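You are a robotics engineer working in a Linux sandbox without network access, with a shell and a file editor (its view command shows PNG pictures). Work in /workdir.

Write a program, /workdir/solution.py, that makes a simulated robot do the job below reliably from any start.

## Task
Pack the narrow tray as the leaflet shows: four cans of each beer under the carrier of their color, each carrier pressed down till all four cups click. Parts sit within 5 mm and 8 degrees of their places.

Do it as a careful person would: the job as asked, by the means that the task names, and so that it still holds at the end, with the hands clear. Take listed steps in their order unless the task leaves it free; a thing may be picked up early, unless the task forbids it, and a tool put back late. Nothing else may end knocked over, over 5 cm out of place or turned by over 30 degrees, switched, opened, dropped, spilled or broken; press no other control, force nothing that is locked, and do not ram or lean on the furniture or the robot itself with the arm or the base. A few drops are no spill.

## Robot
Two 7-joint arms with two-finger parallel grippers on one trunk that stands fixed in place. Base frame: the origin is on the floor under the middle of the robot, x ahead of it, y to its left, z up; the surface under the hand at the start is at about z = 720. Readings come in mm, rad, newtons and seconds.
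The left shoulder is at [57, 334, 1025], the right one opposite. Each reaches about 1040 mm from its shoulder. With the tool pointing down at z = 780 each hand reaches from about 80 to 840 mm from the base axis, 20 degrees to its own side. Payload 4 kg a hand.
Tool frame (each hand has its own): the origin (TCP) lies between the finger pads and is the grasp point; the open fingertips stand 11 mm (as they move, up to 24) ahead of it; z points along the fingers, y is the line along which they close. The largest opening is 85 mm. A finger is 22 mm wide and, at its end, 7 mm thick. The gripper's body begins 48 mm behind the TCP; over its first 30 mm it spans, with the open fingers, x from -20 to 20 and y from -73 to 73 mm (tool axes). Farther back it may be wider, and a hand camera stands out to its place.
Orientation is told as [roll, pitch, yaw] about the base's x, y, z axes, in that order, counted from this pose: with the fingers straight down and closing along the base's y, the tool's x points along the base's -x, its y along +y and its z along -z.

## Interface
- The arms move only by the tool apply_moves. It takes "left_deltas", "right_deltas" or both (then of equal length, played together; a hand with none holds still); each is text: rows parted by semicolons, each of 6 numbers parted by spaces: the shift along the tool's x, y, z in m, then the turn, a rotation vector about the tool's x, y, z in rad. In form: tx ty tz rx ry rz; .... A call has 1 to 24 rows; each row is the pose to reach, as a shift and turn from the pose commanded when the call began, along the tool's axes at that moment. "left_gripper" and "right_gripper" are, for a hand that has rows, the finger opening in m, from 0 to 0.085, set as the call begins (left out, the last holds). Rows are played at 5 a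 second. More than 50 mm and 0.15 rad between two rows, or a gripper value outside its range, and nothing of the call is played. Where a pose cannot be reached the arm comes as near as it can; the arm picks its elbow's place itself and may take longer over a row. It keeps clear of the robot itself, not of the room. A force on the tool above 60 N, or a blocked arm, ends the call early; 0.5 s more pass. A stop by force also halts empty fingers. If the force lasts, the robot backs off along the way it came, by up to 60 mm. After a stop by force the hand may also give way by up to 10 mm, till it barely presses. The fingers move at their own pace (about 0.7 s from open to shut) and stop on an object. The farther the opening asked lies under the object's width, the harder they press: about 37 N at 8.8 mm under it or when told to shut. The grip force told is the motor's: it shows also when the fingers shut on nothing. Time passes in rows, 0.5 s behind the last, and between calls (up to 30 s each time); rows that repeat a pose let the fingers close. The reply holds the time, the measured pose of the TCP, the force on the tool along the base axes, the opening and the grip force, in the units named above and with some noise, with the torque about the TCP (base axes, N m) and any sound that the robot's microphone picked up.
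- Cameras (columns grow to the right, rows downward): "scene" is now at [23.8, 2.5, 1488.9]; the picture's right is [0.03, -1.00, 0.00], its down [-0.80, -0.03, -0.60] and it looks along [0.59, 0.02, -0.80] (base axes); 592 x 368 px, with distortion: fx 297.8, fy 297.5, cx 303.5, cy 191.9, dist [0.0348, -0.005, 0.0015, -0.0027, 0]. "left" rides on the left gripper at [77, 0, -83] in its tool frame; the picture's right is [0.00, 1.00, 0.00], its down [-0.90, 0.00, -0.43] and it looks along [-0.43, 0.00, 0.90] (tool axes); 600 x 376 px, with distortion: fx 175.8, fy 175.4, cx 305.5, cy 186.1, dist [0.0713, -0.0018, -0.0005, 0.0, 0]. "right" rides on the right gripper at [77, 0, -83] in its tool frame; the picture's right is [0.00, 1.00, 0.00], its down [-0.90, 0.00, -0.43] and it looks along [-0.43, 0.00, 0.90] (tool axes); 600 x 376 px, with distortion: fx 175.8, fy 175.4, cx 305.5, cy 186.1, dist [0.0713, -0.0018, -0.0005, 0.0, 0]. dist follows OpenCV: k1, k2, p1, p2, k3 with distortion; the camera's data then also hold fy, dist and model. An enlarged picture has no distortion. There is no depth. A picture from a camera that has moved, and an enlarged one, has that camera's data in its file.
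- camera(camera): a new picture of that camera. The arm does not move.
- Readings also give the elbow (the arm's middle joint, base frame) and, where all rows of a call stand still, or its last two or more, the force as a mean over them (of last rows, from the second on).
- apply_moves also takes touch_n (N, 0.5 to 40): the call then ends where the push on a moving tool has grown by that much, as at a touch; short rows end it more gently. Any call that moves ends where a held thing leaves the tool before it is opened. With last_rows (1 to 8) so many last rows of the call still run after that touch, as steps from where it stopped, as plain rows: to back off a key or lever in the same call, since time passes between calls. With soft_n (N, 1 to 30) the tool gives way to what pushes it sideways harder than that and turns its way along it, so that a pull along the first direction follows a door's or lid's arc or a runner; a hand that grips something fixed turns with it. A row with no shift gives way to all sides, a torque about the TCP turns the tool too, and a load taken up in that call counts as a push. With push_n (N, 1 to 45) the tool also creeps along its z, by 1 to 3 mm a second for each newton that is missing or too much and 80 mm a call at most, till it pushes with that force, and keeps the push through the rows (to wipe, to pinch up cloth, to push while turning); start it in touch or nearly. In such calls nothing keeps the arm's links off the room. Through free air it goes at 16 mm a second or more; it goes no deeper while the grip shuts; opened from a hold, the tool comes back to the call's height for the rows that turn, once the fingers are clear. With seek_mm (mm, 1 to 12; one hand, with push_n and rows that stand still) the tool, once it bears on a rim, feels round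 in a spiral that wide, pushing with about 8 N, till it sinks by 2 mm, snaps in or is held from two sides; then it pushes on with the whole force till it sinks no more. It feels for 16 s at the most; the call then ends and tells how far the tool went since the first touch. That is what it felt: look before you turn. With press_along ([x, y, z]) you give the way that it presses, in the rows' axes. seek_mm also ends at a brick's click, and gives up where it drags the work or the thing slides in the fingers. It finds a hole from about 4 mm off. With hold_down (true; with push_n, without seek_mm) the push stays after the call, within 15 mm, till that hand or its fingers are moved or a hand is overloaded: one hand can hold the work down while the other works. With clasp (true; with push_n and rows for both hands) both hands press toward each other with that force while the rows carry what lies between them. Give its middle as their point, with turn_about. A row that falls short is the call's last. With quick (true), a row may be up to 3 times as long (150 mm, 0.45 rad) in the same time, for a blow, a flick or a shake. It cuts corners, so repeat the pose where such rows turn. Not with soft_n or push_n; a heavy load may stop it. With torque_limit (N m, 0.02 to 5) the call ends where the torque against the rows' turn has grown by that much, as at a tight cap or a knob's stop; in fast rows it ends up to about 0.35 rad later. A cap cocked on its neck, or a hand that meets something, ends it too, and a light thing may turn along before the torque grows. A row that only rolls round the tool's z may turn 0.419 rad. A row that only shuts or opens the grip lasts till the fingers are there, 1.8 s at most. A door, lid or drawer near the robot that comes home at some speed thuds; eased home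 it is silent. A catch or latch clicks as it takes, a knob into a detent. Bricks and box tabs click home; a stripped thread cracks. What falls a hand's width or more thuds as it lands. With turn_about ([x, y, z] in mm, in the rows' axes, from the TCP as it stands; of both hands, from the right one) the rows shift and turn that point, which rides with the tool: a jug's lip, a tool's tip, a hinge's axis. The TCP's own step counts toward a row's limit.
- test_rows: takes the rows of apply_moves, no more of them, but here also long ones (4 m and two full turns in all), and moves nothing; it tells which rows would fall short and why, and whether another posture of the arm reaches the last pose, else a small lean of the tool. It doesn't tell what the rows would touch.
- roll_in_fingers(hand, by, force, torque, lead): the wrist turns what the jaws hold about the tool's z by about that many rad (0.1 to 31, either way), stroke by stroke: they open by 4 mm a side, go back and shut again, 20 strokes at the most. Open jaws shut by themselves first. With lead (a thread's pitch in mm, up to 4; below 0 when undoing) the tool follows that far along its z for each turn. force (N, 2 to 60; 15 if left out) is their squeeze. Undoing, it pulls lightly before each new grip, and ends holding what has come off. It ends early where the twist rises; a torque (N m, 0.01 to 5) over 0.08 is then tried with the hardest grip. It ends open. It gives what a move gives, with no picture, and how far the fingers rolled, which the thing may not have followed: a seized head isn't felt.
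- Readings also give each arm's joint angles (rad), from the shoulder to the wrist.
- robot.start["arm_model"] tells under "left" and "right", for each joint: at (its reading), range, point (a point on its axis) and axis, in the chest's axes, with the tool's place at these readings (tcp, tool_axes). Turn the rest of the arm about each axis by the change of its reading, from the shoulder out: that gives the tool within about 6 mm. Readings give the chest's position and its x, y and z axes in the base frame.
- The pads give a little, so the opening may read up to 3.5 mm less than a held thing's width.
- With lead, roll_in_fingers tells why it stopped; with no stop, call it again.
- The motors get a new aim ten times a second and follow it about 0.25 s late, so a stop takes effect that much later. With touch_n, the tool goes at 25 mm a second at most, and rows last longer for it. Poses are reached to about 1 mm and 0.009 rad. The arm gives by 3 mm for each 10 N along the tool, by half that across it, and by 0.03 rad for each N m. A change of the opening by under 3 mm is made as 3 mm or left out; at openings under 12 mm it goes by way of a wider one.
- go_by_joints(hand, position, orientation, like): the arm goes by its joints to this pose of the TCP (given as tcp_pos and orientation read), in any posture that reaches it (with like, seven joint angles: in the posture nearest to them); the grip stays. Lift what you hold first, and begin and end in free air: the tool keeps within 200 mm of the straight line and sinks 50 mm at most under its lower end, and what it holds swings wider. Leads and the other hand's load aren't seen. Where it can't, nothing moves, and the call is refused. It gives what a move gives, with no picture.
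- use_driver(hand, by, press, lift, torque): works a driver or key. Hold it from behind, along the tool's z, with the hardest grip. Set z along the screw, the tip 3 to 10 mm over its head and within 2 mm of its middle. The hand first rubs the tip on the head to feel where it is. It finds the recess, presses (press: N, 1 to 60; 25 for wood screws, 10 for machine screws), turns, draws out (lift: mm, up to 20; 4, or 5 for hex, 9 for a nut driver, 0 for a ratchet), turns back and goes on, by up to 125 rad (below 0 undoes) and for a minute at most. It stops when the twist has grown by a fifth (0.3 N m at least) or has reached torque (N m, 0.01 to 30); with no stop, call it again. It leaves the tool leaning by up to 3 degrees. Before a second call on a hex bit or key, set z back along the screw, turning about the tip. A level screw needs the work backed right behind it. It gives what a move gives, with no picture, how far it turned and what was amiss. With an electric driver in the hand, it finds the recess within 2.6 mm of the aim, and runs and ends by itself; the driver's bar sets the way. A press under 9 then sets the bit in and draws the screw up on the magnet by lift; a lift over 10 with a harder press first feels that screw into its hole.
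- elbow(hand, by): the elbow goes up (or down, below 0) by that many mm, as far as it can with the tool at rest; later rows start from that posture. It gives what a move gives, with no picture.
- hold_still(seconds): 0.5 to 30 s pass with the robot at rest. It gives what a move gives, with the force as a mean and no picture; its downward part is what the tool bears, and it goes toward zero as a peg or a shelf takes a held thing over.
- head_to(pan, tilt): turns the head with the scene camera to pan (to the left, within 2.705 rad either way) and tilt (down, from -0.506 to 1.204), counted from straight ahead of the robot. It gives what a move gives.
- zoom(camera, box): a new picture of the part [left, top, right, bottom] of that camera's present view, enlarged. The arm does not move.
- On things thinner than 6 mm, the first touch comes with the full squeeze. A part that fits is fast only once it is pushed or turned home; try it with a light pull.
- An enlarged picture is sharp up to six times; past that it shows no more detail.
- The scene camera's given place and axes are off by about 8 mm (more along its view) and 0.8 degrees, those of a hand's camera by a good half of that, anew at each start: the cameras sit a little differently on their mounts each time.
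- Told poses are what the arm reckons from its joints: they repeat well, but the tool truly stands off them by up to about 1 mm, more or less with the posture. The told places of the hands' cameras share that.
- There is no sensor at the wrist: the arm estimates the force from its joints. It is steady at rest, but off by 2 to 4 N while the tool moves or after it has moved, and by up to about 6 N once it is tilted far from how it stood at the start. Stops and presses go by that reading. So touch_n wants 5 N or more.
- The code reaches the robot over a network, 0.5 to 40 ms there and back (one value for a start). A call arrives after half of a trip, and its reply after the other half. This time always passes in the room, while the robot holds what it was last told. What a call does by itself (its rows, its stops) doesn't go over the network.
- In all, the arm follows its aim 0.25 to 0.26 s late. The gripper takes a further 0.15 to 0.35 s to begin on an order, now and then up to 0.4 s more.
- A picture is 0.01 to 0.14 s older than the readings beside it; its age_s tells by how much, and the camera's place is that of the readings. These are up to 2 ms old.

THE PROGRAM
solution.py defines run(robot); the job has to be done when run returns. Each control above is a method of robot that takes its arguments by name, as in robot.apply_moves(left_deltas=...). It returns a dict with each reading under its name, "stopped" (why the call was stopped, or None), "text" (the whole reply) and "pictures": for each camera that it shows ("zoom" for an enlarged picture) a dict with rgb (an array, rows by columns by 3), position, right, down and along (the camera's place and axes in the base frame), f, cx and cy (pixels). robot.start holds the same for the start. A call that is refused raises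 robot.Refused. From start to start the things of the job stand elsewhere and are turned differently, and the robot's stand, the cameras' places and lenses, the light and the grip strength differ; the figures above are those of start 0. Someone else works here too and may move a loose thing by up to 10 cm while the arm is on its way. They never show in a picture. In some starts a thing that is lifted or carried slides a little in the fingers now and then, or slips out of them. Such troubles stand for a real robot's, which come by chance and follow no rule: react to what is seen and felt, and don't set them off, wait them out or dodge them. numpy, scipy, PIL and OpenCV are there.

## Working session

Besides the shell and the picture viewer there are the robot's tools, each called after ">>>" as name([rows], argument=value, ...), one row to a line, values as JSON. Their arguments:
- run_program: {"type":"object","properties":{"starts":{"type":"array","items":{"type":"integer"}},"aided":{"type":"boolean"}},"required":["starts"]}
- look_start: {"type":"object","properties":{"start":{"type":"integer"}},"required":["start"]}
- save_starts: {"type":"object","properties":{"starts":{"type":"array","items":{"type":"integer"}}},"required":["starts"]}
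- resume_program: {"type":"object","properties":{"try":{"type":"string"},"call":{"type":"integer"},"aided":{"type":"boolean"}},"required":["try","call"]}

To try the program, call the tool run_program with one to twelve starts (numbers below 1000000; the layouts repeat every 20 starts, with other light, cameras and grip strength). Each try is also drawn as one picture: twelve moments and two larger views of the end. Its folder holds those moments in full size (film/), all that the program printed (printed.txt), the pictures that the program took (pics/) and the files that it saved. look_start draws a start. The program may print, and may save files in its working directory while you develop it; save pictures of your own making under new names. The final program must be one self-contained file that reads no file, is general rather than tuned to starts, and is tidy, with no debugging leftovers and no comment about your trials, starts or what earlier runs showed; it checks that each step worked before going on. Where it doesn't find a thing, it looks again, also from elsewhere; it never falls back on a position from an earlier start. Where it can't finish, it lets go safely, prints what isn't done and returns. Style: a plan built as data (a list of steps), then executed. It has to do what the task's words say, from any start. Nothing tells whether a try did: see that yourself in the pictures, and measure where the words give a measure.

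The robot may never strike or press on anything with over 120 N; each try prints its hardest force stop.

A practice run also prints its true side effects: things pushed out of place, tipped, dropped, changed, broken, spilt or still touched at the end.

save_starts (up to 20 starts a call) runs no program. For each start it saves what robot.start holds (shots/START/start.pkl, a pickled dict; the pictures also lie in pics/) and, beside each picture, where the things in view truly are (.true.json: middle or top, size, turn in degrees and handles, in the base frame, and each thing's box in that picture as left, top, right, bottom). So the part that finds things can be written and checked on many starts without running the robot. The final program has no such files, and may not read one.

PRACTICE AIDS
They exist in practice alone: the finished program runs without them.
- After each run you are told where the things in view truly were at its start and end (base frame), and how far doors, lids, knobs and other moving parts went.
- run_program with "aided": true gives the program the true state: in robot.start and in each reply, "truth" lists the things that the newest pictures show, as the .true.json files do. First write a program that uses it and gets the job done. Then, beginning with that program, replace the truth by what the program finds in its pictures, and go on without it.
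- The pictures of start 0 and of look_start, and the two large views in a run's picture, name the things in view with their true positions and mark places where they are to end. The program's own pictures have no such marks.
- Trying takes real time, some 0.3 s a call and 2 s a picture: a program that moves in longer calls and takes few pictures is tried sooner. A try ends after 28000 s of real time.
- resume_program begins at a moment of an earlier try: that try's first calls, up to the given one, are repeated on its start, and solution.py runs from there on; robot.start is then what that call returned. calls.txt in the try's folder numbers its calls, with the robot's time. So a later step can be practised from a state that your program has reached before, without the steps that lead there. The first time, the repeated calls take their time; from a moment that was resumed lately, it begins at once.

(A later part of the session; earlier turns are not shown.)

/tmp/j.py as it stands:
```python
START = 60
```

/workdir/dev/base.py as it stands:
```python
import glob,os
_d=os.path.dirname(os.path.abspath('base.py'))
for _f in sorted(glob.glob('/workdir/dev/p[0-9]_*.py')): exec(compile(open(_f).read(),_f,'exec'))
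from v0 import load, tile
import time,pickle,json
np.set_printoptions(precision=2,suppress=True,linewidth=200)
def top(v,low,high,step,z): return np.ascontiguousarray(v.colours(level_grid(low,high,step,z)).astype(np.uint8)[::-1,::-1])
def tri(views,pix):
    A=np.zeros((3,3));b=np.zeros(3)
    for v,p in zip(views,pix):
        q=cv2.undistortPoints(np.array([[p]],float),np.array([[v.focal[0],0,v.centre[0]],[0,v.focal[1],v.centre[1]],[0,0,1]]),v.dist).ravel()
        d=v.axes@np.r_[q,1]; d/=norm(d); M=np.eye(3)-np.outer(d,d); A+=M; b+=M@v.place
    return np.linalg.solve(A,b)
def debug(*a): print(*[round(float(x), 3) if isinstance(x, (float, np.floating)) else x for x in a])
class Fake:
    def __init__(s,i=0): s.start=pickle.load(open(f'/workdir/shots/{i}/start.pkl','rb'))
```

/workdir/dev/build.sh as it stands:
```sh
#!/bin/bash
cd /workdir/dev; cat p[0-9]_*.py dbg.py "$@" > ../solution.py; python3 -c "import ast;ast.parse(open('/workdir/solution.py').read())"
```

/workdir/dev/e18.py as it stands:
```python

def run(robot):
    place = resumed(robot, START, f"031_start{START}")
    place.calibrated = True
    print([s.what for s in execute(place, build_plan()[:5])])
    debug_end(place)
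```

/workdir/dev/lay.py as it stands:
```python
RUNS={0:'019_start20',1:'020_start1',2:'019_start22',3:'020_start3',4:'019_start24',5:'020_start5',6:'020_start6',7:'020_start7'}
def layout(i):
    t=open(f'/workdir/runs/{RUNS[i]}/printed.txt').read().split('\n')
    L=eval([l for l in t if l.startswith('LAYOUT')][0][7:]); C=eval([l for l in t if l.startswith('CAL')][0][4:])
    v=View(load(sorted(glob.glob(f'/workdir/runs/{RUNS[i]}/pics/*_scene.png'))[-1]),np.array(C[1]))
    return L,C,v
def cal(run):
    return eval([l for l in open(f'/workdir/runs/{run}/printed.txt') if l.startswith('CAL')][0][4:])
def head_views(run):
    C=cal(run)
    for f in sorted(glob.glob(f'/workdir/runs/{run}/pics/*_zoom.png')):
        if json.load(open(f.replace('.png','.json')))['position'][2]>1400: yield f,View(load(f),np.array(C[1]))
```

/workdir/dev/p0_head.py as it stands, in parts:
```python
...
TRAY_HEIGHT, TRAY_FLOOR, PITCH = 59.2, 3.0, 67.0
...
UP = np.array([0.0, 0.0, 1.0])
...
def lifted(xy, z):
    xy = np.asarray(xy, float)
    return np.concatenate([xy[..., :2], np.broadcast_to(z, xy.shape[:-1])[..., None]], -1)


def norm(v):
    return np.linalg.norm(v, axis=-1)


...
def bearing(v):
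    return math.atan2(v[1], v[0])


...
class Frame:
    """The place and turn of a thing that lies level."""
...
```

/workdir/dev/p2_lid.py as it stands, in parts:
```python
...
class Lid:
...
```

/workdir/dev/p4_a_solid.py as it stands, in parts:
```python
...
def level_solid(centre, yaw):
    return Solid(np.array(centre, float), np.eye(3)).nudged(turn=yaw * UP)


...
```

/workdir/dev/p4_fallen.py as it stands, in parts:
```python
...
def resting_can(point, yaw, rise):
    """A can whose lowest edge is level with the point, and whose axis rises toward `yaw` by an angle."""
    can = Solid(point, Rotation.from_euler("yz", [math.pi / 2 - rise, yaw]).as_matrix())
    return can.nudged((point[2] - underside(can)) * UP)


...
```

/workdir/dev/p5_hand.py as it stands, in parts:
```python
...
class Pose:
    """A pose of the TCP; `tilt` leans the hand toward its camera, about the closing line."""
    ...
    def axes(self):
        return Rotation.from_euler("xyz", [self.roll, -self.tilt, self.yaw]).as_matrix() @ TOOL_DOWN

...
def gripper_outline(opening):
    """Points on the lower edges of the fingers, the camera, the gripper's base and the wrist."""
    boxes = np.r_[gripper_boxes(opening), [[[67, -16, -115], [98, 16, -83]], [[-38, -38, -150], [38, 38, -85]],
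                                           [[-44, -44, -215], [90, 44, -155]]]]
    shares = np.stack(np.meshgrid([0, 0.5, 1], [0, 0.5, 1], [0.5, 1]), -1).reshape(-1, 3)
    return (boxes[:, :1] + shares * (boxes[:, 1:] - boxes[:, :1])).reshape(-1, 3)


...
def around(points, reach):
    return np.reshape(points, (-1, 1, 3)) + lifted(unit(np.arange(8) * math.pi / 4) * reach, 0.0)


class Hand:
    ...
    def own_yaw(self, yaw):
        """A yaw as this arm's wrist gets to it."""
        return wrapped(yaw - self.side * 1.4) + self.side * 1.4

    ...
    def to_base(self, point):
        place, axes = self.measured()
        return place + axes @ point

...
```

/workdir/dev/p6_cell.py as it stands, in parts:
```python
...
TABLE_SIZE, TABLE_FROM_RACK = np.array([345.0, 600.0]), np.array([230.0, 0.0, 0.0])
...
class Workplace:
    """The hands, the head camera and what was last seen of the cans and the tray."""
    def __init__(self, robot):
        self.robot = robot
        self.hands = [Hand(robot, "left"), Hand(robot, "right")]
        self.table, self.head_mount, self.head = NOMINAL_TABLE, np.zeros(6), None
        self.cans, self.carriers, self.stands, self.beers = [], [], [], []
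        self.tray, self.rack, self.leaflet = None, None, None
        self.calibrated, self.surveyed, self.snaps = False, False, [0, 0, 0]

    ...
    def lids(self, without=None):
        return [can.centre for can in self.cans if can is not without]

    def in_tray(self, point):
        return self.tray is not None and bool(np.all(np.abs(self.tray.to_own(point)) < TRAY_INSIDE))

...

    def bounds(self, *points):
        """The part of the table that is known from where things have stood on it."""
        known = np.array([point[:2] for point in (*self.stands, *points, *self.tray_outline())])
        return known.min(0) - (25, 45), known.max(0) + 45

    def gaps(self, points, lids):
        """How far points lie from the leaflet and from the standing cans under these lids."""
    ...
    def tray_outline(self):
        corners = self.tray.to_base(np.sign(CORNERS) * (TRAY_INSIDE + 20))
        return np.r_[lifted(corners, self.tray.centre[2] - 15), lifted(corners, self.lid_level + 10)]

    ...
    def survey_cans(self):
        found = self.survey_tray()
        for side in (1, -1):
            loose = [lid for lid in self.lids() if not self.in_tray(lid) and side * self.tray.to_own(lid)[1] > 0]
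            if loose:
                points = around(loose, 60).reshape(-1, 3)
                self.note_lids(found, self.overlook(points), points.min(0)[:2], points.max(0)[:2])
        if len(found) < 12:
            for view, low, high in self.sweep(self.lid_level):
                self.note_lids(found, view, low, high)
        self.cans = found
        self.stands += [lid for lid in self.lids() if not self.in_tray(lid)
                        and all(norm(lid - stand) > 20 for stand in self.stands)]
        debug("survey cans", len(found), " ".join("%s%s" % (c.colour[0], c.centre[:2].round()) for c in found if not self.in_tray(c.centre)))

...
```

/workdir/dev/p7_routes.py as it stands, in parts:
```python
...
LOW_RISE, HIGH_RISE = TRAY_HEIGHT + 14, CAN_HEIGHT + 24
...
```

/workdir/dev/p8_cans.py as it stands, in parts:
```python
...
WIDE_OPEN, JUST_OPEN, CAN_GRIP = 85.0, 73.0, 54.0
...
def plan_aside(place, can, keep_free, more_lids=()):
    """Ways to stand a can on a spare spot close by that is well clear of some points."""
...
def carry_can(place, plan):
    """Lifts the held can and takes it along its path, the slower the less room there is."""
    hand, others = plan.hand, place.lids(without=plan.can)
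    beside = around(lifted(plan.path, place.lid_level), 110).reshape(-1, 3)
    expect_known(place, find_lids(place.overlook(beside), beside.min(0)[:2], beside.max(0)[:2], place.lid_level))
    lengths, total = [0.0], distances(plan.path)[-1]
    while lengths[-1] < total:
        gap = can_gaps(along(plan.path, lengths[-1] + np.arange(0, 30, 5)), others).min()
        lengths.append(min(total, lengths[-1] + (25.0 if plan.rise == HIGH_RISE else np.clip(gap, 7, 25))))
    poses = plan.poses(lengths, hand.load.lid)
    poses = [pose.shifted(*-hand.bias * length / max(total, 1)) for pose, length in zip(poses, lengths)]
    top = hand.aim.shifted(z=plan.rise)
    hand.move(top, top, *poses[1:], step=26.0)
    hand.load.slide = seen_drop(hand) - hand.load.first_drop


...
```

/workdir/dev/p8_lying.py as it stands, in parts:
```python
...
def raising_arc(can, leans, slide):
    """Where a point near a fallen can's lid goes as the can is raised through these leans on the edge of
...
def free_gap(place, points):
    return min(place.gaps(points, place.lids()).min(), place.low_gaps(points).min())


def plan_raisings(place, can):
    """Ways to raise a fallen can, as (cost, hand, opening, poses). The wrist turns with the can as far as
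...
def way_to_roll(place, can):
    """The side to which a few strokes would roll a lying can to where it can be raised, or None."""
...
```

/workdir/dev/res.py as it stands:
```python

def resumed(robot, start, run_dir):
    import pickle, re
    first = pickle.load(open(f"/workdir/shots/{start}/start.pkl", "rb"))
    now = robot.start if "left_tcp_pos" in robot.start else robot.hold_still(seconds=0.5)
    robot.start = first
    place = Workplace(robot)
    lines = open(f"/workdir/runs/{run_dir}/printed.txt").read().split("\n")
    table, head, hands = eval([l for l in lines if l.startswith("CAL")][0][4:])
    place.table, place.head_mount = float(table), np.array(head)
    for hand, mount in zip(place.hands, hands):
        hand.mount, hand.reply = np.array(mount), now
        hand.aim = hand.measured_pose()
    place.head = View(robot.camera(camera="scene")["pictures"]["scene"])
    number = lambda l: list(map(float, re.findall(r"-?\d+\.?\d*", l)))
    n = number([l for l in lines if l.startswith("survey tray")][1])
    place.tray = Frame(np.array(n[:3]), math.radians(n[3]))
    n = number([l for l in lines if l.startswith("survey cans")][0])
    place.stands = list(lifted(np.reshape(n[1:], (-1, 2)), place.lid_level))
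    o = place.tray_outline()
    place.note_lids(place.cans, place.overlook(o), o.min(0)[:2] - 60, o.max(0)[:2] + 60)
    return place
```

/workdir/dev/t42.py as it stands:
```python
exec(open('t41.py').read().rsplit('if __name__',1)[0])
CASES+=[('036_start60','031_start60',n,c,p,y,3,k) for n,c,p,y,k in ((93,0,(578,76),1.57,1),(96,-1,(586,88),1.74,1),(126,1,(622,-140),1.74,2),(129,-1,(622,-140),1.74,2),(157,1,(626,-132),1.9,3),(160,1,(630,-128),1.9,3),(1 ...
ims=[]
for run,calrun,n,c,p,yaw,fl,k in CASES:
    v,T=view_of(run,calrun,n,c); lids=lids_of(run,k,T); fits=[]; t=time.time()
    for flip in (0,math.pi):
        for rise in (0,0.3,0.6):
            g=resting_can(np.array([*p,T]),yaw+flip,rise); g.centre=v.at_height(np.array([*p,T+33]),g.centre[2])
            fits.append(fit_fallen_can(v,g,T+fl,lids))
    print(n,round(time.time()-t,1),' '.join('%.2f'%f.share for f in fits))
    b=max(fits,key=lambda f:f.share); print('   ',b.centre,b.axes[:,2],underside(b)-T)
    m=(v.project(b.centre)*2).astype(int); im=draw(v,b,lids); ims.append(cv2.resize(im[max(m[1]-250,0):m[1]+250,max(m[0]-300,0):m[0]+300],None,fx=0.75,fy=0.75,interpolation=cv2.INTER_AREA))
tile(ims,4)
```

```bash
cd /workdir/dev; head -20 ../runs/043_start60/printed.txt | cut -c1-220; cat t45.py | head -40; cat p4_b_leaflet.py
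```

```text
survey tray [580.77   8.05 779.3 ] 3.029 0.824
  packed b[-23.5  10.6]
survey cans 11 b[ 421. -383.] w[ 560. -271.] o[527. 281.] b[397. 303.] w[388. 436.] o[ 679. -285.] w[ 682. -406.] w[630. 305.] b[572. 429.] o[735. 371.]
survey carriers b[ 407.  -154.1  748.7] yaw 0.1 lean 0.4 0.83 w[406.  175.4 750.4] yaw -0.0 lean 0.2 0.94 o[407.5  -0.  750.1] yaw -0.7 lean 0.2 0.86
warmths [ 1.17 -0.48  0.27]
LEAFLET [702.16  26.67 723.1 ] 2.442 0.7 ['orange', 'blue', 'white']
 fallen guess -1 [ 514.  -320.   753.1] [-0.87  0.5   0.  ] 0.342
  fallen fit (array([ 516.07, -323.61,  753.77]), array([ 0.88, -0.47,  0.01]), np.float64(0.6390041493775933))
  fallen fit (array([ 516.07, -323.6 ,  753.77]), array([ 0.88, -0.47,  0.01]), np.float64(0.6390041493775933))
  fallen fit (array([ 517.25, -326.3 ,  752.22]), array([ 0.89, -0.46,  0.01]), np.float64(0.8023255813953488))
Setback while trying to have all twelve cans standing: no way is found to move the can
survey tray [580.76   8.04 779.3 ] 3.03 0.814
  packed b[-23.5  10.6]
survey cans 11 o[527. 281.] b[397. 303.] b[572. 429.] w[630. 305.] o[735. 371.] w[388. 436.] o[ 679. -285.] b[ 421. -383.] w[ 560. -272.] w[ 682. -406.]
 fallen guess -1 [ 518.  -324.   753.1] [-0.87  0.5   0.  ] 0.341
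  fallen fit (array([ 516.16, -323.51,  753.81]), array([ 0.89, -0.46,  0.01]), np.float64(0.6428571428571429))
  fallen fit (array([ 516.18, -323.51,  753.84]), array([ 0.89, -0.46,  0.01]), np.float64(0.6470588235294118))
  fallen fit (array([ 517.49, -326.15,  752.06]), array([ 0.89, -0.46,  0.01]), np.float64(0.84765625))
Setback while trying to have all twelve cans standing: no way is found to move the can
survey tray [580.76   8.02 779.3 ] 3.03 0.843
exec(open('t42.py').read().split('ims=[]')[0])
CASES=CASES[:-1]+[('037_start64','031_start64',179,0,(450,372),1.4,0,0),('037_start64','031_start64',191,0,(782,192),0.87,0,0),('037_start64','031_start64',207,0,(442,368),1.57,0,0)]
def fit_any(v,guess,T,lids):
    fits=[]; across=np.cross(guess.axes[:,2],UP); across/=norm(across)
    for (height,rise),flip,aside in itertools.product([(1.5,0),(1.5,0.3),(1.5,-0.3),(1.5,0.6),(1.5,0.95),(45,0)],(0,math.pi),(0,-11,11)):
        can=resting_can(lifted(guess.centre,T+height),bearing(guess.axes[:,2])+flip,rise)
        can.centre=v.at_height(guess.centre+aside*across,can.centre[2])
        fits.append(fit_solid(v,can,can_outline,lids,10.0))
    return [f for f in fits if underside(f)>T-6]
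rng=np.random.default_rng(0)
for run,calrun,n,c,p,yaw,fl,k in CASES:
    v,T=view_of(run,calrun,n,c); lids=lids_of(run,k,T); t=time.time()
    for rep in range(2):
        g=resting_can(np.array([*(p+rng.normal(size=2)*5*rep),T]),yaw+rng.normal()*0.1*rep,0)
        fits=fit_any(v,g,T,lids); b=max(fits,key=lambda f:f.share); other=max([f.share for f in fits if f.axes[:,2]@b.axes[:,2]<0],default=0)
        print(n,round(time.time()-t,1),b.centre,b.axes[:,2],round(underside(b)-T,1),'share %.2f flipped %.2f'%(b.share,other),sum(f.share>b.share-0.05 for f in fits))


# ---------------------------------------------------------------- the leaflet

LEAFLET_HALF_WIDTH, LEAFLET_DEPTH = 210.0, 195.0
LEAFLET_SLOPE = np.array([160.0, 0.0, 256.0])      # from the middle of its front edge to that of its top


def on_leaflet(share, aside):
    return np.multiply.outer(share, LEAFLET_SLOPE) + np.multiply.outer(aside, [0, 1, 0])


def leaflet_outline(eye):
    corners = on_leaflet([0, 0, 1, 1], np.array([-1, 1, 1, -1]) * LEAFLET_HALF_WIDTH)
    for a, b in zip(corners, np.roll(corners, -1, 0)):
        yield np.linspace(a, b, 42)[1:-1], np.tile(b - a, (40, 1)), np.zeros(40)


def leaflet_gaps(leaflet, points):
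    """How far points lie outside the wedge that holds the leaflet."""
    own = leaflet.to_own(points)
    before = own @ np.cross(LEAFLET_SLOPE, [0, 1, 0]) / norm(LEAFLET_SLOPE)
    return np.maximum(before, (np.abs(own) - [LEAFLET_DEPTH, LEAFLET_HALF_WIDTH, LEAFLET_SLOPE[2]]).max(-1))


def find_leaflet(view, tray, lids):
    """The leaflet that stands behind the tray, centred on the middle of its front edge."""
    fits = []
    for aside, yaw in itertools.product((-130, 0, 130), (-0.16, 0.0, 0.16)):
        leaflet = level_solid(tray.centre + (160, aside, 3 - TRAY_HEIGHT), yaw)
        for search, blur in ((80, 6.0), (10, 3.0)):
            edges = solid_edges(view, leaflet, leaflet_outline, lids)
            edges.design = edges.design[:, [0, 1, 5]] / (1, 1, 4)
            edges.visible &= (tray.outside(view.at_height(edges.points, tray.centre[2]), TRAY_INSIDE) > 10) \
                | (edges.points[:, 2] > tray.centre[2])
            trials = trial_grid((search, 0.7 * blur), (search, 0.7 * blur), (min(search, 18), 0.7 * blur))
            change, found = match_edges(view, edges, trials, blur, 0.02)
            leaflet = leaflet.nudged(lifted(change, 0.0), change[2] / 200 * UP)
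        fits.append(replace(leaflet, share=found.mean()))
    return max(fits, key=lambda fit: fit.share)


def beer_patches(leaflet):
    """Points on the three carriers, from left to right, in the leaflet's picture of the pack from above."""
    shares, asides = trial_grid((0.05, 0.0125), (15, 2.5)).T
    return np.array([leaflet.to_base(on_leaflet(0.22 + shares, middle + asides)) for middle in (-82, -127, -172)])


def read_beers(view, leaflet, lids):
    """The beers from left to right as the leaflet shows them; none if its colours aren't plain."""
    patches = [patch[view.sees(patch, lids)] for patch in beer_patches(leaflet)]
    if leaflet.share < 0.4 or min(map(len, patches)) < 20:
        return []
    warmths = np.array([warmth(view.colours(patch).mean(0)) for patch in patches])
    debug("warmths", warmths)
    plain = np.diff(np.sort(warmths)).min() > 0.3
    return [BEERS[rank] for rank in np.argsort(np.argsort(warmths))] if plain else []
```

```bash
cd /workdir/dev; cat > t47.py <<'E'
exec(open('base.py').read()); exec(open('lay.py').read())
def offline(start,calrun,cans,tray,leaflet,rack):
    p=Workplace(Fake(start)); p.table=cal(calrun)[0]
    p.tray=Frame(lifted(np.array(tray[:2]),p.table+TRAY_HEIGHT),math.radians(tray[2]))
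    p.leaflet=level_solid([*leaflet[:2],p.table+3],math.radians(leaflet[2])); p.rack=Frame(np.array([*rack,p.table+31]),0.0)
    p.cans=[Lid(np.array([*c[1:],p.lid_level]),1.0,c[0]) for c in cans]
    l=[l for l in open(f'/workdir/runs/{calrun}/printed.txt') if l.startswith('survey cans')][0]
    import re
    n=list(map(float,re.findall(r"-?\d+\.?\d*",l))); p.stands=list(lifted(np.reshape(n[1:],(-1,2)),p.lid_level))
    return p
if __name__=='__main__':
    p=offline(60,'031_start60',[('o',527,281),('b',397,303),('b',572,429),('w',630,305),('o',735,371),('w',388,436),('o',679,-285),('b',421,-383),('w',560,-272),('w',682,-406),('b',557,17)],(580.8,8,3.03),(702,26.7,2.44),(407,7))
    can=resting_can(np.array([517.3,-326.2,p.table]),bearing([0.89,-0.46]),0)
    print(len(plan_raisings(p,can)), way_to_roll(p,can), p.bounds())
    way,leans=bearing(can.axes[:,2]),np.linspace(can.lean,0,10)
    for slide in (75,50,25,0):
        arc=raising_arc(can,leans,slide); print(slide,arc[0],arc[-1],free_gap(p,lifted(arc[-1:],p.table+20)))
        for hand,facing,opening in itertools.product(p.hands,(1,-1),(WIDE_OPEN,)):
            yaw,outline=hand.own_yaw(way+math.pi*(facing<0)),gripper_outline(opening)
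            for swing,last in itertools.product(np.radians([90,60,32]),np.radians([55,32])):
                poses=[Pose(point,yaw,facing*(last-min(lean,swing))) for point,lean in zip(arc,leans)]
                sl=min(map(hand.slack,poses))
                if sl>-30: print('  ',hand.name,facing,np.degrees([swing,last]),round(sl),np.array([free_gap(p,q.place+outline@q.axes.T) for q in poses]).round())
E
grep -n "class Lid" -A5 p2_lid.py; python3 t47.py
```

```text
5:class Lid:
6-    centre: np.ndarray
7-    scale: float
8-    share: float
9-    colour: str
10-Traceback (most recent call last):
  File "/workdir/dev/t47.py", line 12, in <module>
    p=offline(60,'031_start60',[('o',527,281),('b',397,303),('b',572,429),('w',630,305),('o',735,371),('w',388,436),('o',679,-285),('b',421,-383),('w',560,-272),('w',682,-406),('b',557,17)],(580.8,8,3.03),(702,26.7,2.44),(407,7))
  File "/workdir/dev/t47.py", line 6, in offline
    p.cans=[Lid(np.array([*c[1:],p.lid_level]),1.0,c[0]) for c in cans]
            ~~~^^^^^^^^^^^^^^^^^^^^^^^^^^^^^^^^^^^^^^^^^
TypeError: Lid.__init__() missing 1 required positional argument: 'colour'
```

```bash
cd /workdir/dev; sed -i 's/p.lid_level\]),1.0,c\[0\])/p.lid_level]),1.0,1.0,c[0])/' t47.py; python3 t47.py
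```

```text
0 None (array([ 363., -451.]), array([780., 481.]))
75 [ 560.16 -348.35  753.1 ] [ 492.65 -313.46  846.6 ] 46.08915632284355
   right 1 [90. 55.] -11 [-22.   3.   8.   7.   2. -12. -19. -22. -19. -15.]
   right 1 [60. 55.] -11 [-13.  -3.   4.   7.   2. -12. -19. -22. -19. -15.]
   right 1 [60. 32.] 54 [ -6.   3.   2.   4.  13.  -1. -13. -22. -19. -10.]
   right 1 [32. 55.] -11 [-31. -24. -17. -14.  -7. -15. -19. -22. -19. -15.]
   right 1 [32. 32.] 54 [-15.  -5.   1.   5.   5.  -5. -13. -22. -19. -10.]
50 [ 560.16 -348.35  753.1 ] [ 470.44 -301.98  846.6 ] 61.445428291737855
   left 1 [32. 55.] -25 [-31. -29. -28. -20. -24. -21. -22. -17. -14.  -5.]
   right 1 [90. 55.] -23 [-22.  -2.  -2.  -9. -18. -23. -22. -17. -14.  -5.]
   right 1 [60. 55.] -23 [-13.  -8.  -7.  -9. -18. -23. -22. -17. -14.  -5.]
   right 1 [60. 32.] 38 [ -6.  -2.  -1.  -3.  -7. -16. -22. -17.  -3.  -3.]
   right 1 [32. 55.] -23 [-31. -29. -28. -20. -24. -21. -22. -17. -14.  -5.]
   right 1 [32. 32.] 38 [-15. -10.  -9. -11. -16. -18. -22. -17.  -3.  -3.]
25 [ 560.16 -348.35  753.1 ] [ 448.23 -290.5   846.6 ] 55.50098220573091
   left 1 [32. 55.] -18 [-31. -31. -28. -30. -26. -22. -15. -11.  -2.   6.]
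   right 1 [60. 32.] 23 [ -6.  -6.  -9. -16. -24. -22. -14.  -1.   0.   5.]
   right 1 [32. 32.] 23 [-15. -15. -19. -24. -23. -22. -14.  -1.   0.   5.]
0 [ 560.16 -348.35  753.1 ] [ 426.02 -279.02  846.6 ] 44.02219834905276
   left 1 [32. 55.] -18 [-31. -29. -28. -27. -23. -11. -12.  -3.   6.  18.]
   right 1 [60. 32.] 9 [ -6. -11. -18. -24. -25. -21.  -3.  -1.   6.  18.]
   right 1 [32. 32.] 9 [-15. -20. -28. -27. -23. -18.  -3.  -1.   6.  18.]
```

```bash
cd /workdir/dev; grep -n "stands\b\|bounds(" p[0-9]_*.py res.py | grep -v '"""' ; python3 - <<'E'
s=open('p6_cell.py').read()
s=s.replace('''    def bounds(self, *points):
        """The part of the table that is known from where things have stood on it."""
        known = np.array([point[:2] for point in (*self.stands, *points, *self.tray_outline())])
        return known.min(0) - (25, 45), known.max(0) + 45
''','''    def bounds(self, *points):
        """The part of the table that lies well within its edges, widened to take in the points."""
        middle = self.rack.centre + TABLE_FROM_RACK
        corners = np.array([middle[:2] - TABLE_SIZE + 65, middle[:2] + TABLE_SIZE - 65, *(point[:2] for point in points)])
        return corners.min(0), corners.max(0)
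''')
s=s.replace("self.cans, self.carriers, self.stands, self.beers = [], [], [], []","self.cans, self.carriers, self.beers = [], [], []")
s=s.replace('''        self.stands += [lid for lid in self.lids() if not self.in_tray(lid)
                        and all(norm(lid - stand) > 20 for stand in self.stands)]
''','')
open('p6_cell.py','w').write(s)
E
cat >> t47.py <<'E'
    body=lifted(can.to_base(np.outer([-45,0,45],UP)),p.lid_level); nearest=min(p.cans,key=lambda o: norm(o.centre-body[-1]))
    t=time.time(); plans=plan_aside(p,nearest,around(body,50).reshape(-1,3),list(body)); print(time.time()-t)
    for q in plans[:4]: print(q.hand.name,q.can.centre,q.target,q.cost,q.rise)
    nearest.centre=plans[0].target
    print([(round(c,2),h.name,o,np.degrees(ps[0].angles),np.degrees(ps[-1].angles)) for c,h,o,ps in plan_raisings(p,can)[:4]])
E
python3 t47.py | tail -7
```

```text
p6_cell.py:49:        self.cans, self.carriers, self.stands, self.beers = [], [], [], []
p6_cell.py:83:    def bounds(self, *points):
p6_cell.py:85:        known = np.array([point[:2] for point in (*self.stands, *points, *self.tray_outline())])
p6_cell.py:285:        self.stands += [lid for lid in self.lids() if not self.in_tray(lid)
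p6_cell.py:286:                        and all(norm(lid - stand) > 20 for stand in self.stands)]
p7_routes.py:29:        low, high = place.bounds(start)
p8_cans.py:117:    low, high = place.bounds()
res.py:19:    place.stands = list(lifted(np.reshape(n[1:], (-1, 2)), place.lid_level))
   right 1 [32. 32.] 9 [-15. -20. -28. -27. -23. -18.  -3.  -1.   6.  18.]
1.2924363613128662
right [ 560.  -272.   876.6] [ 777.  -258.   876.6] 31.903540270698873 180.5
right [ 560.  -272.   876.6] [ 777.  -258.   876.6] 32.53185880141683 180.5
right [ 560.  -272.   876.6] [ 792.  -318.   876.6] 32.53707715296922 180.5
right [ 560.  -272.   876.6] [ 777.  -258.   876.6] 33.055457577015126 180.5
[(np.float64(1.75), 'right', 85.0, array([-27.33, -14.  ,   0.  ]), array([-27.33,  18.  ,   0.  ]))]
```

```bash
cd /workdir/dev; sed -i '/place.stands/d' res.py; python3 - <<'E'
s=open('p8_cans.py').read()
s=s.replace("(25.0 if plan.rise == HIGH_RISE else np.clip(gap, 7, 25))","(25.0 if plan.rise == HIGH_RISE else np.clip(gap, 7, 13))")
s=s.replace('"""Lifts the held can and takes it along its path, the slower the less room there is."""','"""Lifts the held can and takes it along its path: slowly, so that it lands on its foot if it slips."""')
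open('p8_cans.py','w').write(s)
E
./build.sh res.py /tmp/j.py e18.py
```

```text
(no output)
```

>>> resume_program(try="042_start60", call=272)

```text
start 60: the program ran to its end; ended at 511 s after 161 calls; force stops 0; side effects: none; picture: runs/044_start60/film.png
truly, at the start (base frame, mm): 
truly, at the end (base frame, mm): 
5, -322.57,  748.64]), array([ 0.89, -0.46,  0.01]), np.float64(0.6694560669456067))
  fallen fit (array([ 517.6 , -326.59,  751.84]), array([ 0.89, -0.46,  0.01]), np.float64(0.8449612403100775))
plan right white [ 559.56 -271.45] [ 776.1  -257.76] cost 31.9 yaws -87 -4 tilt 14 rise 180 [ 0.09 -1.74 18.  ] t 322.6
lid_drop 0.721 0.832
 picked [ 0.07 -0.65  0.  ] 0.832 65.6 36.7
lid_drop 0.843 2.266
 set True [0.79 0.63 0.27] [0. 0.] [ 0.   0.3 -2. ]
survey tray [580.77   8.13 779.3 ] 3.029 0.578
survey tray [580.74   8.2  779.3 ] 3.027 0.618
survey tray [580.74   8.14 779.3 ] 3.025 0.696
  packed b[-23.5  10.4]
survey cans 11 o[527. 281.] b[397. 303.] b[572. 429.] w[630. 305.] o[735. 371.] w[388. 436.] o[ 679. -285.] b[ 421. -383.] w[ 682. -406.] w[ 776. -258.]
 fallen guess -1 [ 518.  -328.   753.1] [-0.87  0.5   0.  ] 0.278
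  fallen fit (array([ 517.23, -318.77,  803.66]), array([-0.68,  0.42,  0.61]), np.float64(0.4132231404958678))
  fallen fit (array([ 516.33, -322.13,  767.64]), array([ 0.86, -0.42,  0.28]), np.float64(0.45185185185185184))
  fallen fit (array([ 516.89, -328.34,  751.94]), array([ 0.89, -0.46,  0.01]), np.float64(0.7804878048780488))
roll right [ 0.46  0.89 -0.  ] [-22.5   0.    0. ]
 touched [ 0.15 -0.04 -0.61]
 rolled [22.05 40.06 -0.21] [-0.3  1.  12.2]
short [-1.4 -1.7 -6.5] 6.863 [-0. -0. -0.] [-0.51  0.95 -0.99  1.59  0.88  1.09  2.04]
  fallen fit (array([ 525.92, -308.53,  762.75]), array([ 0.87, -0.43, -0.24]), np.float64(0.5035971223021583))
  fallen fit (array([ 512.77, -305.17,  794.37]), array([ 0.51, -0.35,  0.78]), np.float64(0.3974358974358974))
survey tray [580.65   8.15 779.3 ] 3.025 0.637
  packed b[-23.5  10.4]
survey cans 11 o[527. 281.] b[397. 303.] b[572. 429.] w[630. 304.] o[735. 371.] w[388. 435.] o[ 679. -285.] b[ 421. -383.] w[ 682. -406.] w[ 776. -258.]
 fallen guess -1 [ 530.  -308.   753.1] [-0.87  0.5   0.  ] 0.379
  fallen fit (array([ 524.85, -307.98,  756.2 ]), array([ 0.89, -0.47,  0.02]), np.float64(0.7012195121951219))
  fallen fit (array([ 526.52, -286.35,  816.03]), array([ 0.56, -0.24,  0.79]), np.float64(0.5118110236220472))
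raise right 85.0 [-27.73 -13.     0.  ] [-27.73  32.     0.  ] [ 478.49 -283.61  848.67]
 raised True [ 0.    0.   -0.37] 65.1 18.4
survey tray [580.76   8.06 779.3 ] 3.026 0.686
  packed b[-23.5  10.5]
survey cans 12 o[527. 281.] b[397. 303.] b[572. 429.] o[735. 371.] w[630. 304.] w[388. 435.] o[ 493. -289.] o[ 679. -285.] b[ 421. -383.] w[ 682. -406.] w[ 776. -258.]
[]
```

```bash
cd /workdir/dev; cat p3_tray.py; for r in ../runs/03[01]_start* ../runs/02[0-9]_start*; do python3 - "$r" <<'E'
import sys,re,numpy as np
try: t=open(sys.argv[1]+'/printed.txt').read().split('\n')
except: sys.exit()
s=[float(l.split()[-1]) for l in t if l.startswith('survey tray')]
o=[float(re.search(r'\] ([\d.]+) slide',l).group(1)) for l in t if l.startswith(' over slot')]
if len(s)>8: print(sys.argv[1][8:],len(s),'first',s[:3],'min',min(s),'over slot min',min(o,default=0))
E
done; echo "START = 64" > /tmp/j.py; ./build.sh res.py /tmp/j.py e18.py
```

```text
# ---------------------------------------------------------------- tray

def tray_edges(view, tray):
    """The inner and outer edges of the tray's rim, which is brighter than the wall seen below it."""
    parts = []
    for axis in (0, 1):
        runs = np.arange(6 - TRAY_INSIDE[1 - axis], TRAY_INSIDE[1 - axis] - 5, (5.0, 2.5)[axis])
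        for side in (1, -1):
            for outward in (1, -1):
                own = np.zeros((len(runs), 2))
                own[:, axis] = side * (TRAY_INSIDE[axis] + TRAY_WALLS[axis] * (outward > 0))
                own[:, 1 - axis] = runs
                points = lifted(tray.to_base(own), tray.centre[2])
                normals = np.tile(turned(np.eye(2)[axis] * side * outward, tray.yaw), (len(runs), 1))
                slope = ((view.place - points)[:, :2] * normals).sum(1) / (view.place[2] - tray.centre[2])
                design = rigid_design(points, normals, tray.centre, 200.0)
                parts.append(Edges(points, normals, -1.0 * (slope > 0.06), design, np.ones(len(runs), bool)))
    return joined(parts)


def fit_tray(view, guess, lids, packed=(), search=4.0):
    """Fits the tray's rim, together with the `packed` lids (given in the tray's own axes), where
    the cans under `lids` don't hide it. Gives the tray and the share of its edges that is there."""
    tray, share = guess, 0.0
    blur = max(0.6, 0.9 * view.grain(guess.centre))
    step = max(0.8, search / 8)
    for trials in (trial_grid(*[(search, step)] * 3), trial_grid(*[(1.0, 0.5)] * 3)):
        parts = [tray_edges(view, tray)]
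        for own in packed:
            lid = lifted(tray.to_base(own), tray.centre[2] - TRAY_HEIGHT + TRAY_FLOOR + CAN_HEIGHT)
            parts.append(lid_edges(view, lid)[0])
            parts[-1].design = rigid_design(parts[-1].points, parts[-1].normals, tray.centre, 200.0)
        edges = joined(parts)
        edges.visible &= view.sees(edges.points, lids)
        change, found = match_edges(view, edges, trials, blur, 0.015)
        tray = Frame(tray.centre + [*change[:2], 0], tray.yaw + change[2] / 200)
        sure, ends = edges.visible & (edges.signs != 0), np.abs(edges.normals @ unit(tray.yaw)) < 0.7
        share = min(found[part].sum() / max(part.sum(), 30) for part in (sure & ends, sure & ~ends))
    return tray, share


def follow_cans(tray, packed, lids):
    """Where the tray lies if the `packed` cans (in its own axes) have moved with it to some of the lids."""
    first = packed[0]
    span, lids, options = max((own - first for own in packed), key=norm), np.array(lids)[:, :2], [(np.inf, tray)]
    for a, b in itertools.permutations(lids, 2):
        yaw = wrapped(bearing(b - a) - bearing(span))
        moved = Frame(lifted(a - turned(first, yaw), tray.centre[2]), yaw)
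        if abs(yaw - tray.yaw) < 0.7:
            options.append((np.minimum(norm(moved.to_base(packed)[:, None] - lids).min(1), 10).sum(), moved))
    return min(options, key=lambda option: option[0])[1]


def find_tray(view, low, high, z, lids):
    """The place within a box of the table that looks most like the tray's rim."""
    step = 2.0
    grid = level_grid(np.array(low) - (110, 230), np.array(high) + (110, 230), step, z)
    valid = view.sees(grid.reshape(-1, 3), lids).reshape(grid.shape[:2])
    light = cv2.GaussianBlur(np.log(view.colours(grid).mean(-1) + 12), (0, 0), 0.8)
    slopes = [np.tanh(slope / 0.05) * valid for slope in np.gradient(light)]
    middle, guesses = lifted((np.array(low) + high) / 2, z), []
    for yaw in np.radians(np.arange(-30, 30.1, 1.0)):
        edges = tray_edges(view, Frame(middle, yaw))
        cells = np.rint((edges.points - middle)[:, :2] / step).astype(int) + (90, 120)
        score = 0
        for axis, slope in enumerate(slopes):
            kernel = np.zeros((181, 241), np.float32)
            np.add.at(kernel, tuple(cells.T), edges.signs * edges.normals[:, axis])
            score = score + cv2.filter2D(slope, -1, kernel, borderType=cv2.BORDER_CONSTANT)
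        guesses += [(score[at], Frame(grid[at], yaw)) for at in peaks(score, 9, 0, 2)]
    guesses.sort(key=lambda guess: -guess[0])
    fits = [fit_tray(view, guess, lids, search=6.0) for _, guess in guesses[:5]]
    return max(fits, key=lambda fit: fit[1], default=(Frame(middle, 0.0), 0))[0]

031_start60 16 first [0.814, 0.731, 0.873] min 0.566 over slot min 0.689
031_start61 13 first [0.814, 0.69, 0.94] min 0.69 over slot min 0.654
031_start62 12 first [0.971, 0.939, 0.928] min 0.814 over slot min 0.772
031_start63 12 first [0.98, 0.912, 0.925] min 0.787 over slot min 0.749
031_start64 9 first [0.961, 0.972, 0.972] min 0.961 over slot min 0.946
031_start65 12 first [0.951, 0.644, 0.962] min 0.644 over slot min 0.736
031_start66 14 first [0.98, 0.748, 0.945] min 0.748 over slot min 0.777
031_start67 14 first [0.931, 0.624, 0.963] min 0.624 over slot min 0.743
021_start0 11 first [0.981, 0.976, 0.962] min 0.474 over slot min 0.794
021_start1 12 first [0.804, 0.903, 0.903] min 0.52 over slot min 0.619
021_start2 12 first [0.792, 0.814, 0.934] min 0.525 over slot min 0.661
021_start3 17 first [0.8, 0.901, 0.9] min 0.538 over slot min 0.81
021_start4 14 first [0.8, 0.838, 0.938] min 0.375 over slot min 0.831
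021_start5 18 first [0.923, 0.996, 0.91] min 0.424 over slot min 0.744
021_start6 23 first [0.804, 0.804, 0.939] min 0.402 over slot min 0.809
021_start7 10 first [0.796, 0.907, 0.884] min 0.539 over slot min 0.786
025_start4 25 first [0.849, 0.751, 0.765] min 0.137 over slot min 0
026_start4 24 first [0.849, 0.731, 0.765] min 0.078 over slot min 0
028_start4 14 first [0.851, 0.847, 0.811] min 0.739 over slot min 0
029_start40 21 first [0.892, 0.841, 0.981] min 0.74 over slot min 0.745
029_start41 39 first [0.755, 0.827, 0.97] min 0.029 over slot min 0.654
029_start42 38 first [0.912, 0.71, 0.711] min 0.118 over slot min 0.761
029_start43 40 first [0.98, 0.644, 0.773] min 0.205 over slot min 0.737
029_start44 38 first [0.951, 0.82, 0.988] min 0.039 over slot min 0.731
029_start45 39 first [0.971, 0.927, 0.972] min 0.147 over slot min 0.773
029_start46 37 first [0.98, 0.95, 0.95] min 0.078 over slot min 0.699
029_start47 40 first [0.99, 0.92, 0.936] min 0.088 over slot min 0.688
```

>>> resume_program(try="034_start64", call=141)

```text
start 64: the program ran to its end; ended at 278 s after 110 calls; force stops 0; side effects: none; picture: runs/045_start64/film.png
truly, at the start (base frame, mm): 
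truly, at the end (base frame, mm): 
survey tray [580.75 -90.33 779.83] -0.06 0.966
  packed o[0.1 0.4]
survey cans 10 o[ 426. -383.] o[ 528. -493.] b[ 400. -521.] w[ 541. -372.] b[399. 200.] b[ 648. -367.] w[ 633. -484.] w[678. 183.] b[631. 327.]
survey carriers b[ 404.6 -254.4  753.3] yaw 0.1 lean 0.2 0.87 w[404.2  74.5 754.3] yaw -0.0 lean 0.1 0.93 o[405.7 -90.1 751.4] yaw 0.1 lean 0.2 0.76
warmths [ 1.03 -0.5   0.16]
LEAFLET [ 748.4  -196.71  723.63] 6.045 0.863 ['orange', 'blue', 'white']
 fallen guess 0 [450.   372.   753.63] [0.17 0.98 0.  ] 0.436
  fallen fit (array([444.97, 361.83, 753.59]), array([ 0.01, -1.  ,  0.01]), np.float64(0.8089430894308943))
raise left 85.0 [ 90.47 -10.     0.  ] [ 90.47 -55.     0.  ] [444.54 414.41 846.62]
 raised True [ 0.    0.   -1.02] 65.1 18.4
survey tray [580.76 -90.31 779.83] -0.061 0.977
  packed o[0.1 0.4]
survey cans 11 b[399. 200.] w[678. 183.] b[631. 326.] o[ 426. -383.] b[ 648. -367.] o[ 527. -494.] b[ 399. -521.] w[ 541. -372.] w[ 633. -484.] w[446. 423.]
 fallen guess 1 [770.   200.   753.63] [-0.34  0.94  0.  ] 0.106
  fallen fit (array([771.41, 192.94, 754.79]), array([ 0.39, -0.92,  0.01]), np.float64(0.8089430894308943))
plan left white [678.04 183.35] [625.56 184.88] cost 0.1 yaws -0 -0 tilt 0 rise 73 [ 0.  0. 18.] t 195.7
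lid_drop 0.962 0.831
 picked [0.12 0.46 0.  ] 0.831 65.5 40.7
lid_drop 0.949 0.627
 set True [0.08 0.5  1.7 ] [0. 0.] [ 1.3  0.  -1.1]
survey tray [580.78 -90.45 779.83] -0.066 0.972
  packed o[0.1 0.3]
survey cans 11 b[399. 200.] w[446. 422.] b[631. 326.] w[625. 185.] o[ 426. -383.] b[ 648. -367.] b[ 399. -521.] o[ 527. -494.] w[ 541. -372.] w[ 633. -484.]
 fallen guess 0 [734.   184.   753.63] [-0.77  0.64  0.  ] 0.133
  fallen fit (array([771.13, 193.04, 754.62]), array([ 0.39, -0.92,  0.01]), np.float64(0.8455284552845529))
raise left 85.0 [113.17 -23.     0.  ] [113.17 -55.     0.  ] [750.47 241.31 847.45]
 raised False [  0.   0. -12.] 65.1 20.0
survey tray [580.67 -90.27 779.83] -0.063 0.977
  packed o[0.  0.4]
survey cans 12 b[399. 199.] w[625. 185.] w[446. 422.] b[631. 326.] o[ 426. -383.] b[ 648. -367.] b[ 399. -521.] o[ 527. -494.] w[ 541. -372.] w[ 633. -484.] o[743. 263.]
[]
```

```bash
cd /workdir/dev; mkdir -p old/v45; cp p[0-9]_*.py old/v45/; cat p2_lid.py p4_carrier.py; for i in 0 1 2 3 4 5 6 7; do grep -m1 "survey tray" ../runs/031_start6$i/printed.txt; grep -m1 "survey cans" ../runs/031_start6$i/printed.txt; done; grep -h "  cup " ../runs/031_start6*/printed.txt | awk '{print $2, $NF}' | sort | uniq -c; grep -h "REPLY" ../runs/031_start6*/printed.txt | sed 's/t=[0-9.]*//; s/[-0-9.]\+/N/g' | cut -c1-200 | sort | uniq -c | sort -rn | head
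```

```text
# ---------------------------------------------------------------- cans

@dataclass
class Lid:
    centre: np.ndarray
    scale: float
    share: float
    colour: str


def lid_edges(view, centre, scale=1.0, spread=0.0):
    """The two circles that bound the dark band between a lid's rim and its sunken panel, and the
    band's apparent width; the parameters are x, y, the radius and a widening of the band."""
    ways = np.tile(unit(np.linspace(0, 2 * math.pi, 60, endpoint=False)), (2, 1))
    signs = np.repeat([1.0, -1.0], 60)
    radii = np.where(signs > 0, RIM_RADIUS, PANEL_RADIUS)
    points = lifted(centre[:2] + ways * (radii * scale + signs * spread)[:, None],
                    centre[2] - PANEL_DEPTH * scale * (signs < 0))
    away = (centre[:2] - view.place[:2]) / max(view.place[2] - centre[2], 1.0)
    band = RIM_RADIUS - PANEL_RADIUS + PANEL_DEPTH * ways @ away
    plain = band > max(0.6, 0.9 * view.grain(centre))
    return Edges(points, ways, signs, np.c_[ways, radii / RIM_RADIUS, signs], plain), band


def fit_lid(view, guess, search=4.0):
    """The lid near `guess`, or None. It is taken to lie at the guess's height; its `scale` is over
    1 if it is nearer than that."""
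    centre, scale, spread = np.array(guess, float), 1.0, 0.0
    blur, step = max(0.45, 0.9 * view.grain(centre)), max(0.7, search / 12)
    for trials in (trial_grid((search, step), (search, step), (2.1, 0.7), (0, 1)), np.zeros((1, 4))):
        edges, band = lid_edges(view, centre, scale, spread)
        wanted = edges.visible
        edges.visible = wanted & view.shows(edges.points, 4)
        change, found = match_edges(view, edges, trials, blur, 0.03)
        centre[:2] += change[:2]
        scale, spread = scale + change[2] / RIM_RADIUS, spread + change[3]
    ways, share = edges.normals, found.sum() / max(wanted.sum(), 1)
    if share < 0.6 or abs(scale - 1) > 0.12 or abs(spread) > 1.5 * blur:
        return None
    wide = wanted & (band >= np.median(band))
    panel = np.median(view.colours(lifted(centre[:2] + ways[wide] * 18.5 * scale, centre[2] - PANEL_DEPTH)), 0)
    groove = np.median(view.colours(lifted(centre[:2] + ways[wide] * 24.3 * scale, centre[2] - 2)))
    if abs(warmth(panel)) > 0.45 or groove > 0.8 * panel.mean():
        return None
    facing = ways[band <= np.percentile(band, 35)]
    shoulder = view.colours(lifted(centre[:2] + facing * 30.5 * scale, centre[2] - 12))
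    return Lid(centre, scale, share, colour_name(np.median(shoulder, 0), 0.6))


def find_lids(view, low, high, z, least_share=0.8):
    """All lids of standing cans that the view shows within a box of the table."""
    step = 1.5
    grid = level_grid(low, high, step, z)
    valid = view.shows(grid).astype(np.float32)
    votes = circle_votes(view.colours(grid), valid, step, (22.0, 28.0))
    lids = []
    for at in peaks(votes * valid, 15, 0.22, 40):
        lid = fit_lid(view, grid[at], 6.0)
        if lid and lid.share > least_share and all(norm(lid.centre - other.centre) > 40 for other in lids):
            lids.append(lid)
    return lids


def lid_drop(view, centre, most=26.0):
    """How far straight below `centre` a close view shows a lid; None if it shows none there."""
    across, fits = unit(bearing(centre - view.place) + math.pi / 2), []
    for drop in np.arange(0.0, most, 4.0):
        for trials in (trial_grid((2.5, 0.25), (0.5, 0.25), (0, 1)), np.zeros((1, 3))):
            edges = lid_edges(view, centre - drop * UP)[0]
            rays = view.place - edges.points
            edges.design = np.c_[(rays[:, :2] * edges.normals).sum(1) / rays[:, 2], edges.normals @ across, edges.signs]
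            edges.signs = np.maximum(edges.signs, 0)
            edges.visible &= view.shows(edges.points, 4)
            change, found = match_edges(view, edges, trials, 0.5, 0.02)
            drop += change[0]
        fits.append((found.sum() / max(edges.visible.sum(), 40), drop))
    share, drop = max(fits)
    debug("lid_drop", share, drop)
    return drop if share > 0.45 else None


# ---------------------------------------------------------------- carriers

def carrier_outline(eye):
    """The outline of the four cups, the bore of the grip ring and, from close by, the shaded side of
    the disc on each cup. A carrier's centre lies in the plane of its cups' tops."""
    ways = lifted(unit(np.linspace(0, 2 * math.pi, 72, endpoint=False)), 0.0)
    for corner in lifted(CORNERS, 0.0):
        normals = ways[ways @ corner / norm(corner) > -0.35]
        slope = ((eye - corner - normals * CUP_RADIUS) * normals).sum(1, keepdims=True) / max(eye[2], 1.0)
        skirt = SKIRT_RADIUS + SKIRT_DEPTH * slope > CUP_RADIUS + CUP_SHOULDER * slope
        outmost = np.where(skirt, normals * SKIRT_RADIUS - SKIRT_DEPTH * UP, normals * CUP_RADIUS - CUP_SHOULDER * UP)
        yield corner + outmost, np.cross(UP, normals), np.zeros(len(normals))
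        facing = ways[(ways @ (eye - corner) > 0.3 * eye[2]) & (norm(eye) < 300)]
        yield corner + facing * DISC_RADIUS, np.cross(UP, facing), np.ones(len(facing))
    yield ways * RING_BORE + RING_HEIGHT * UP, np.cross(UP, ways), 1.0 * (ways @ eye < 0)


def fit_carrier(view, guess, lids, search):
    """The carrier near `guess`, or None."""
    carrier = fit_solid(view, guess, carrier_outline, lids, search)
    if carrier.share < 0.58 or carrier.lean > 0.9:
        return None
    tops = carrier.to_base(lifted(CORNERS[:, None] * np.array([[0.8], [1.0], [1.3]]), 0.0))
    names = [colour_name(np.median(view.colours(cup), 0), 0.31) for cup in tops if view.sees(cup, lids).sum() > 1]
    carrier.colour = max(BEERS, key=names.count)
    return carrier if names.count(carrier.colour) > 0.7 * len(names) else None


def find_carriers(view, low, high, z, lids, leans=(0.0,)):
    """All carriers that the view shows within a box of the table, with their cups near height z and
    leaning by about one of the angles."""
    step = 1.5
    grid = level_grid(low, high, step, z)
    valid = view.sees(grid.reshape(-1, 3), lids).reshape(grid.shape[:2]).astype(np.float32)
    votes = circle_votes(view.colours(grid), valid, step, (27.0, 32.0))
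    votes = ndimage.gaussian_filter(ndimage.maximum_filter(votes, 3), 1.0)
    middle, padded = lifted((np.array(low) + high) / 2, z), np.pad(votes, 60)
    poses = [level_solid(middle, yaw).nudged(turn=lifted(lean * unit(way), 0.0))
             for lean in leans for way in np.arange(8 if lean else 1) * math.pi / 4
             for yaw in np.radians(np.arange(-45, 45, 4.5))]
    best, which = np.zeros(votes.shape), np.zeros(votes.shape, int)
    for index, pose in enumerate(poses):
        cells = np.rint((view.at_height(pose.to_base(lifted(CORNERS, 0.0)), z) - middle)[:, :2] / step).astype(int) + 60
        score = np.mean([padded[i:i + votes.shape[0], j:j + votes.shape[1]] for i, j in cells], 0)
        best, which = np.maximum(best, score), np.where(score > best, index, which)
    fits = [fit_carrier(view, replace(poses[which[at]], centre=grid[at]), lids, 6.0) for at in peaks(best, 21, 0.13, 10)]
    return [carrier for carrier in fits if carrier]
survey tray [580.63   8.12 779.3 ] 3.024 0.814
survey cans 12 o[527. 281.] b[397. 303.] b[572. 429.] o[735. 371.] w[631. 297.] w[388. 436.] o[ 423. -275.] o[ 528. -403.] b[ 668. -282.] b[ 421. -383.] w[ 558. -274.] w[ 682. -406.]
survey tray [493.55  33.4  779.12] -8.766 0.814
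survey cans 12 b[324. 303.] o[422. 306.] o[633. 317.] b[516. 436.] w[276. 428.] w[534. 314.] o[ 325. -282.] o[ 426. -383.] b[ 317. -416.] b[ 628. -261.] w[ 506. -277.] w[ 535. -394.]
survey tray [620.14 -21.51 779.62] -1.751 0.971
survey cans 12 o[576. 239.] b[454. 249.] o[753. 380.] w[473. 385.] b[599. 381.] w[756. 239.] o[ 466. -332.] b[ 423. -432.] o[ 579. -477.] b[ 735. -330.] w[ 568. -332.] w[ 680. -426.]
survey tray [522.22  97.16 779.19] 14.759 0.98
survey cans 12 o[425. 374.] b[325. 402.] w[358. 509.] b[460. 535.] o[577. 522.] w[616. 421.] b[ 561. -181.] o[ 424. -282.] o[ 293. -177.] b[ 300. -291.] w[ 421. -182.] w[ 527. -316.]
survey tray [580.75 -90.39 779.83] -0.058 0.961
survey cans 12 o[526. 202.] b[399. 200.] o[734. 318.] w[678. 183.] b[631. 327.] w[445. 357.] o[ 426. -383.] b[ 648. -367.] o[ 527. -494.] b[ 399. -521.] w[ 541. -372.] w[ 633. -484.]
survey tray [539.41 -23.02 779.49] 2.917 0.951
survey cans 12 b[361. 263.] o[474. 253.] o[633. 362.] w[396. 394.] b[503. 402.] w[582. 250.] o[ 371. -331.] o[ 476. -431.] b[ 620. -315.] b[ 333. -454.] w[ 506. -314.] w[ 607. -447.]
survey tray [542.04 -29.55 778.84] -0.745 0.98
survey cans 12 o[478. 250.] o[686. 245.] b[374. 249.] w[578. 279.] w[367. 389.] b[565. 391.] o[ 375. -331.] o[ 475. -431.] b[ 594. -324.] b[ 370. -433.] w[ 480. -302.] w[ 651. -435.]
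survey tray [474.92  50.61 779.15] 3.792 0.931
survey cans 12 o[424. 330.] b[324. 352.] b[436. 448.] o[536. 470.] w[536. 343.] w[274. 476.] o[ 336. -231.] o[ 427. -367.] b[ 291. -360.] b[ 524. -226.] w[ 426. -232.] w[ 573. -343.]
     20 28.0 1
     26 28.0 2
      3 28.0 3
     35 28.0 4
      2 40.0 2
      6 40.0 3
      4 40.0 4
     46   REPLY  heard: snap
     19   REPLY  heard: snap, snap
      3   REPLY  stopped in row N (right hand): the held thing left the tool; the commanded pose is now the measured one
      1   REPLY  heard: thud | stopped in row N (left hand): the held thing left the tool; the commanded pose is now the measured one
```

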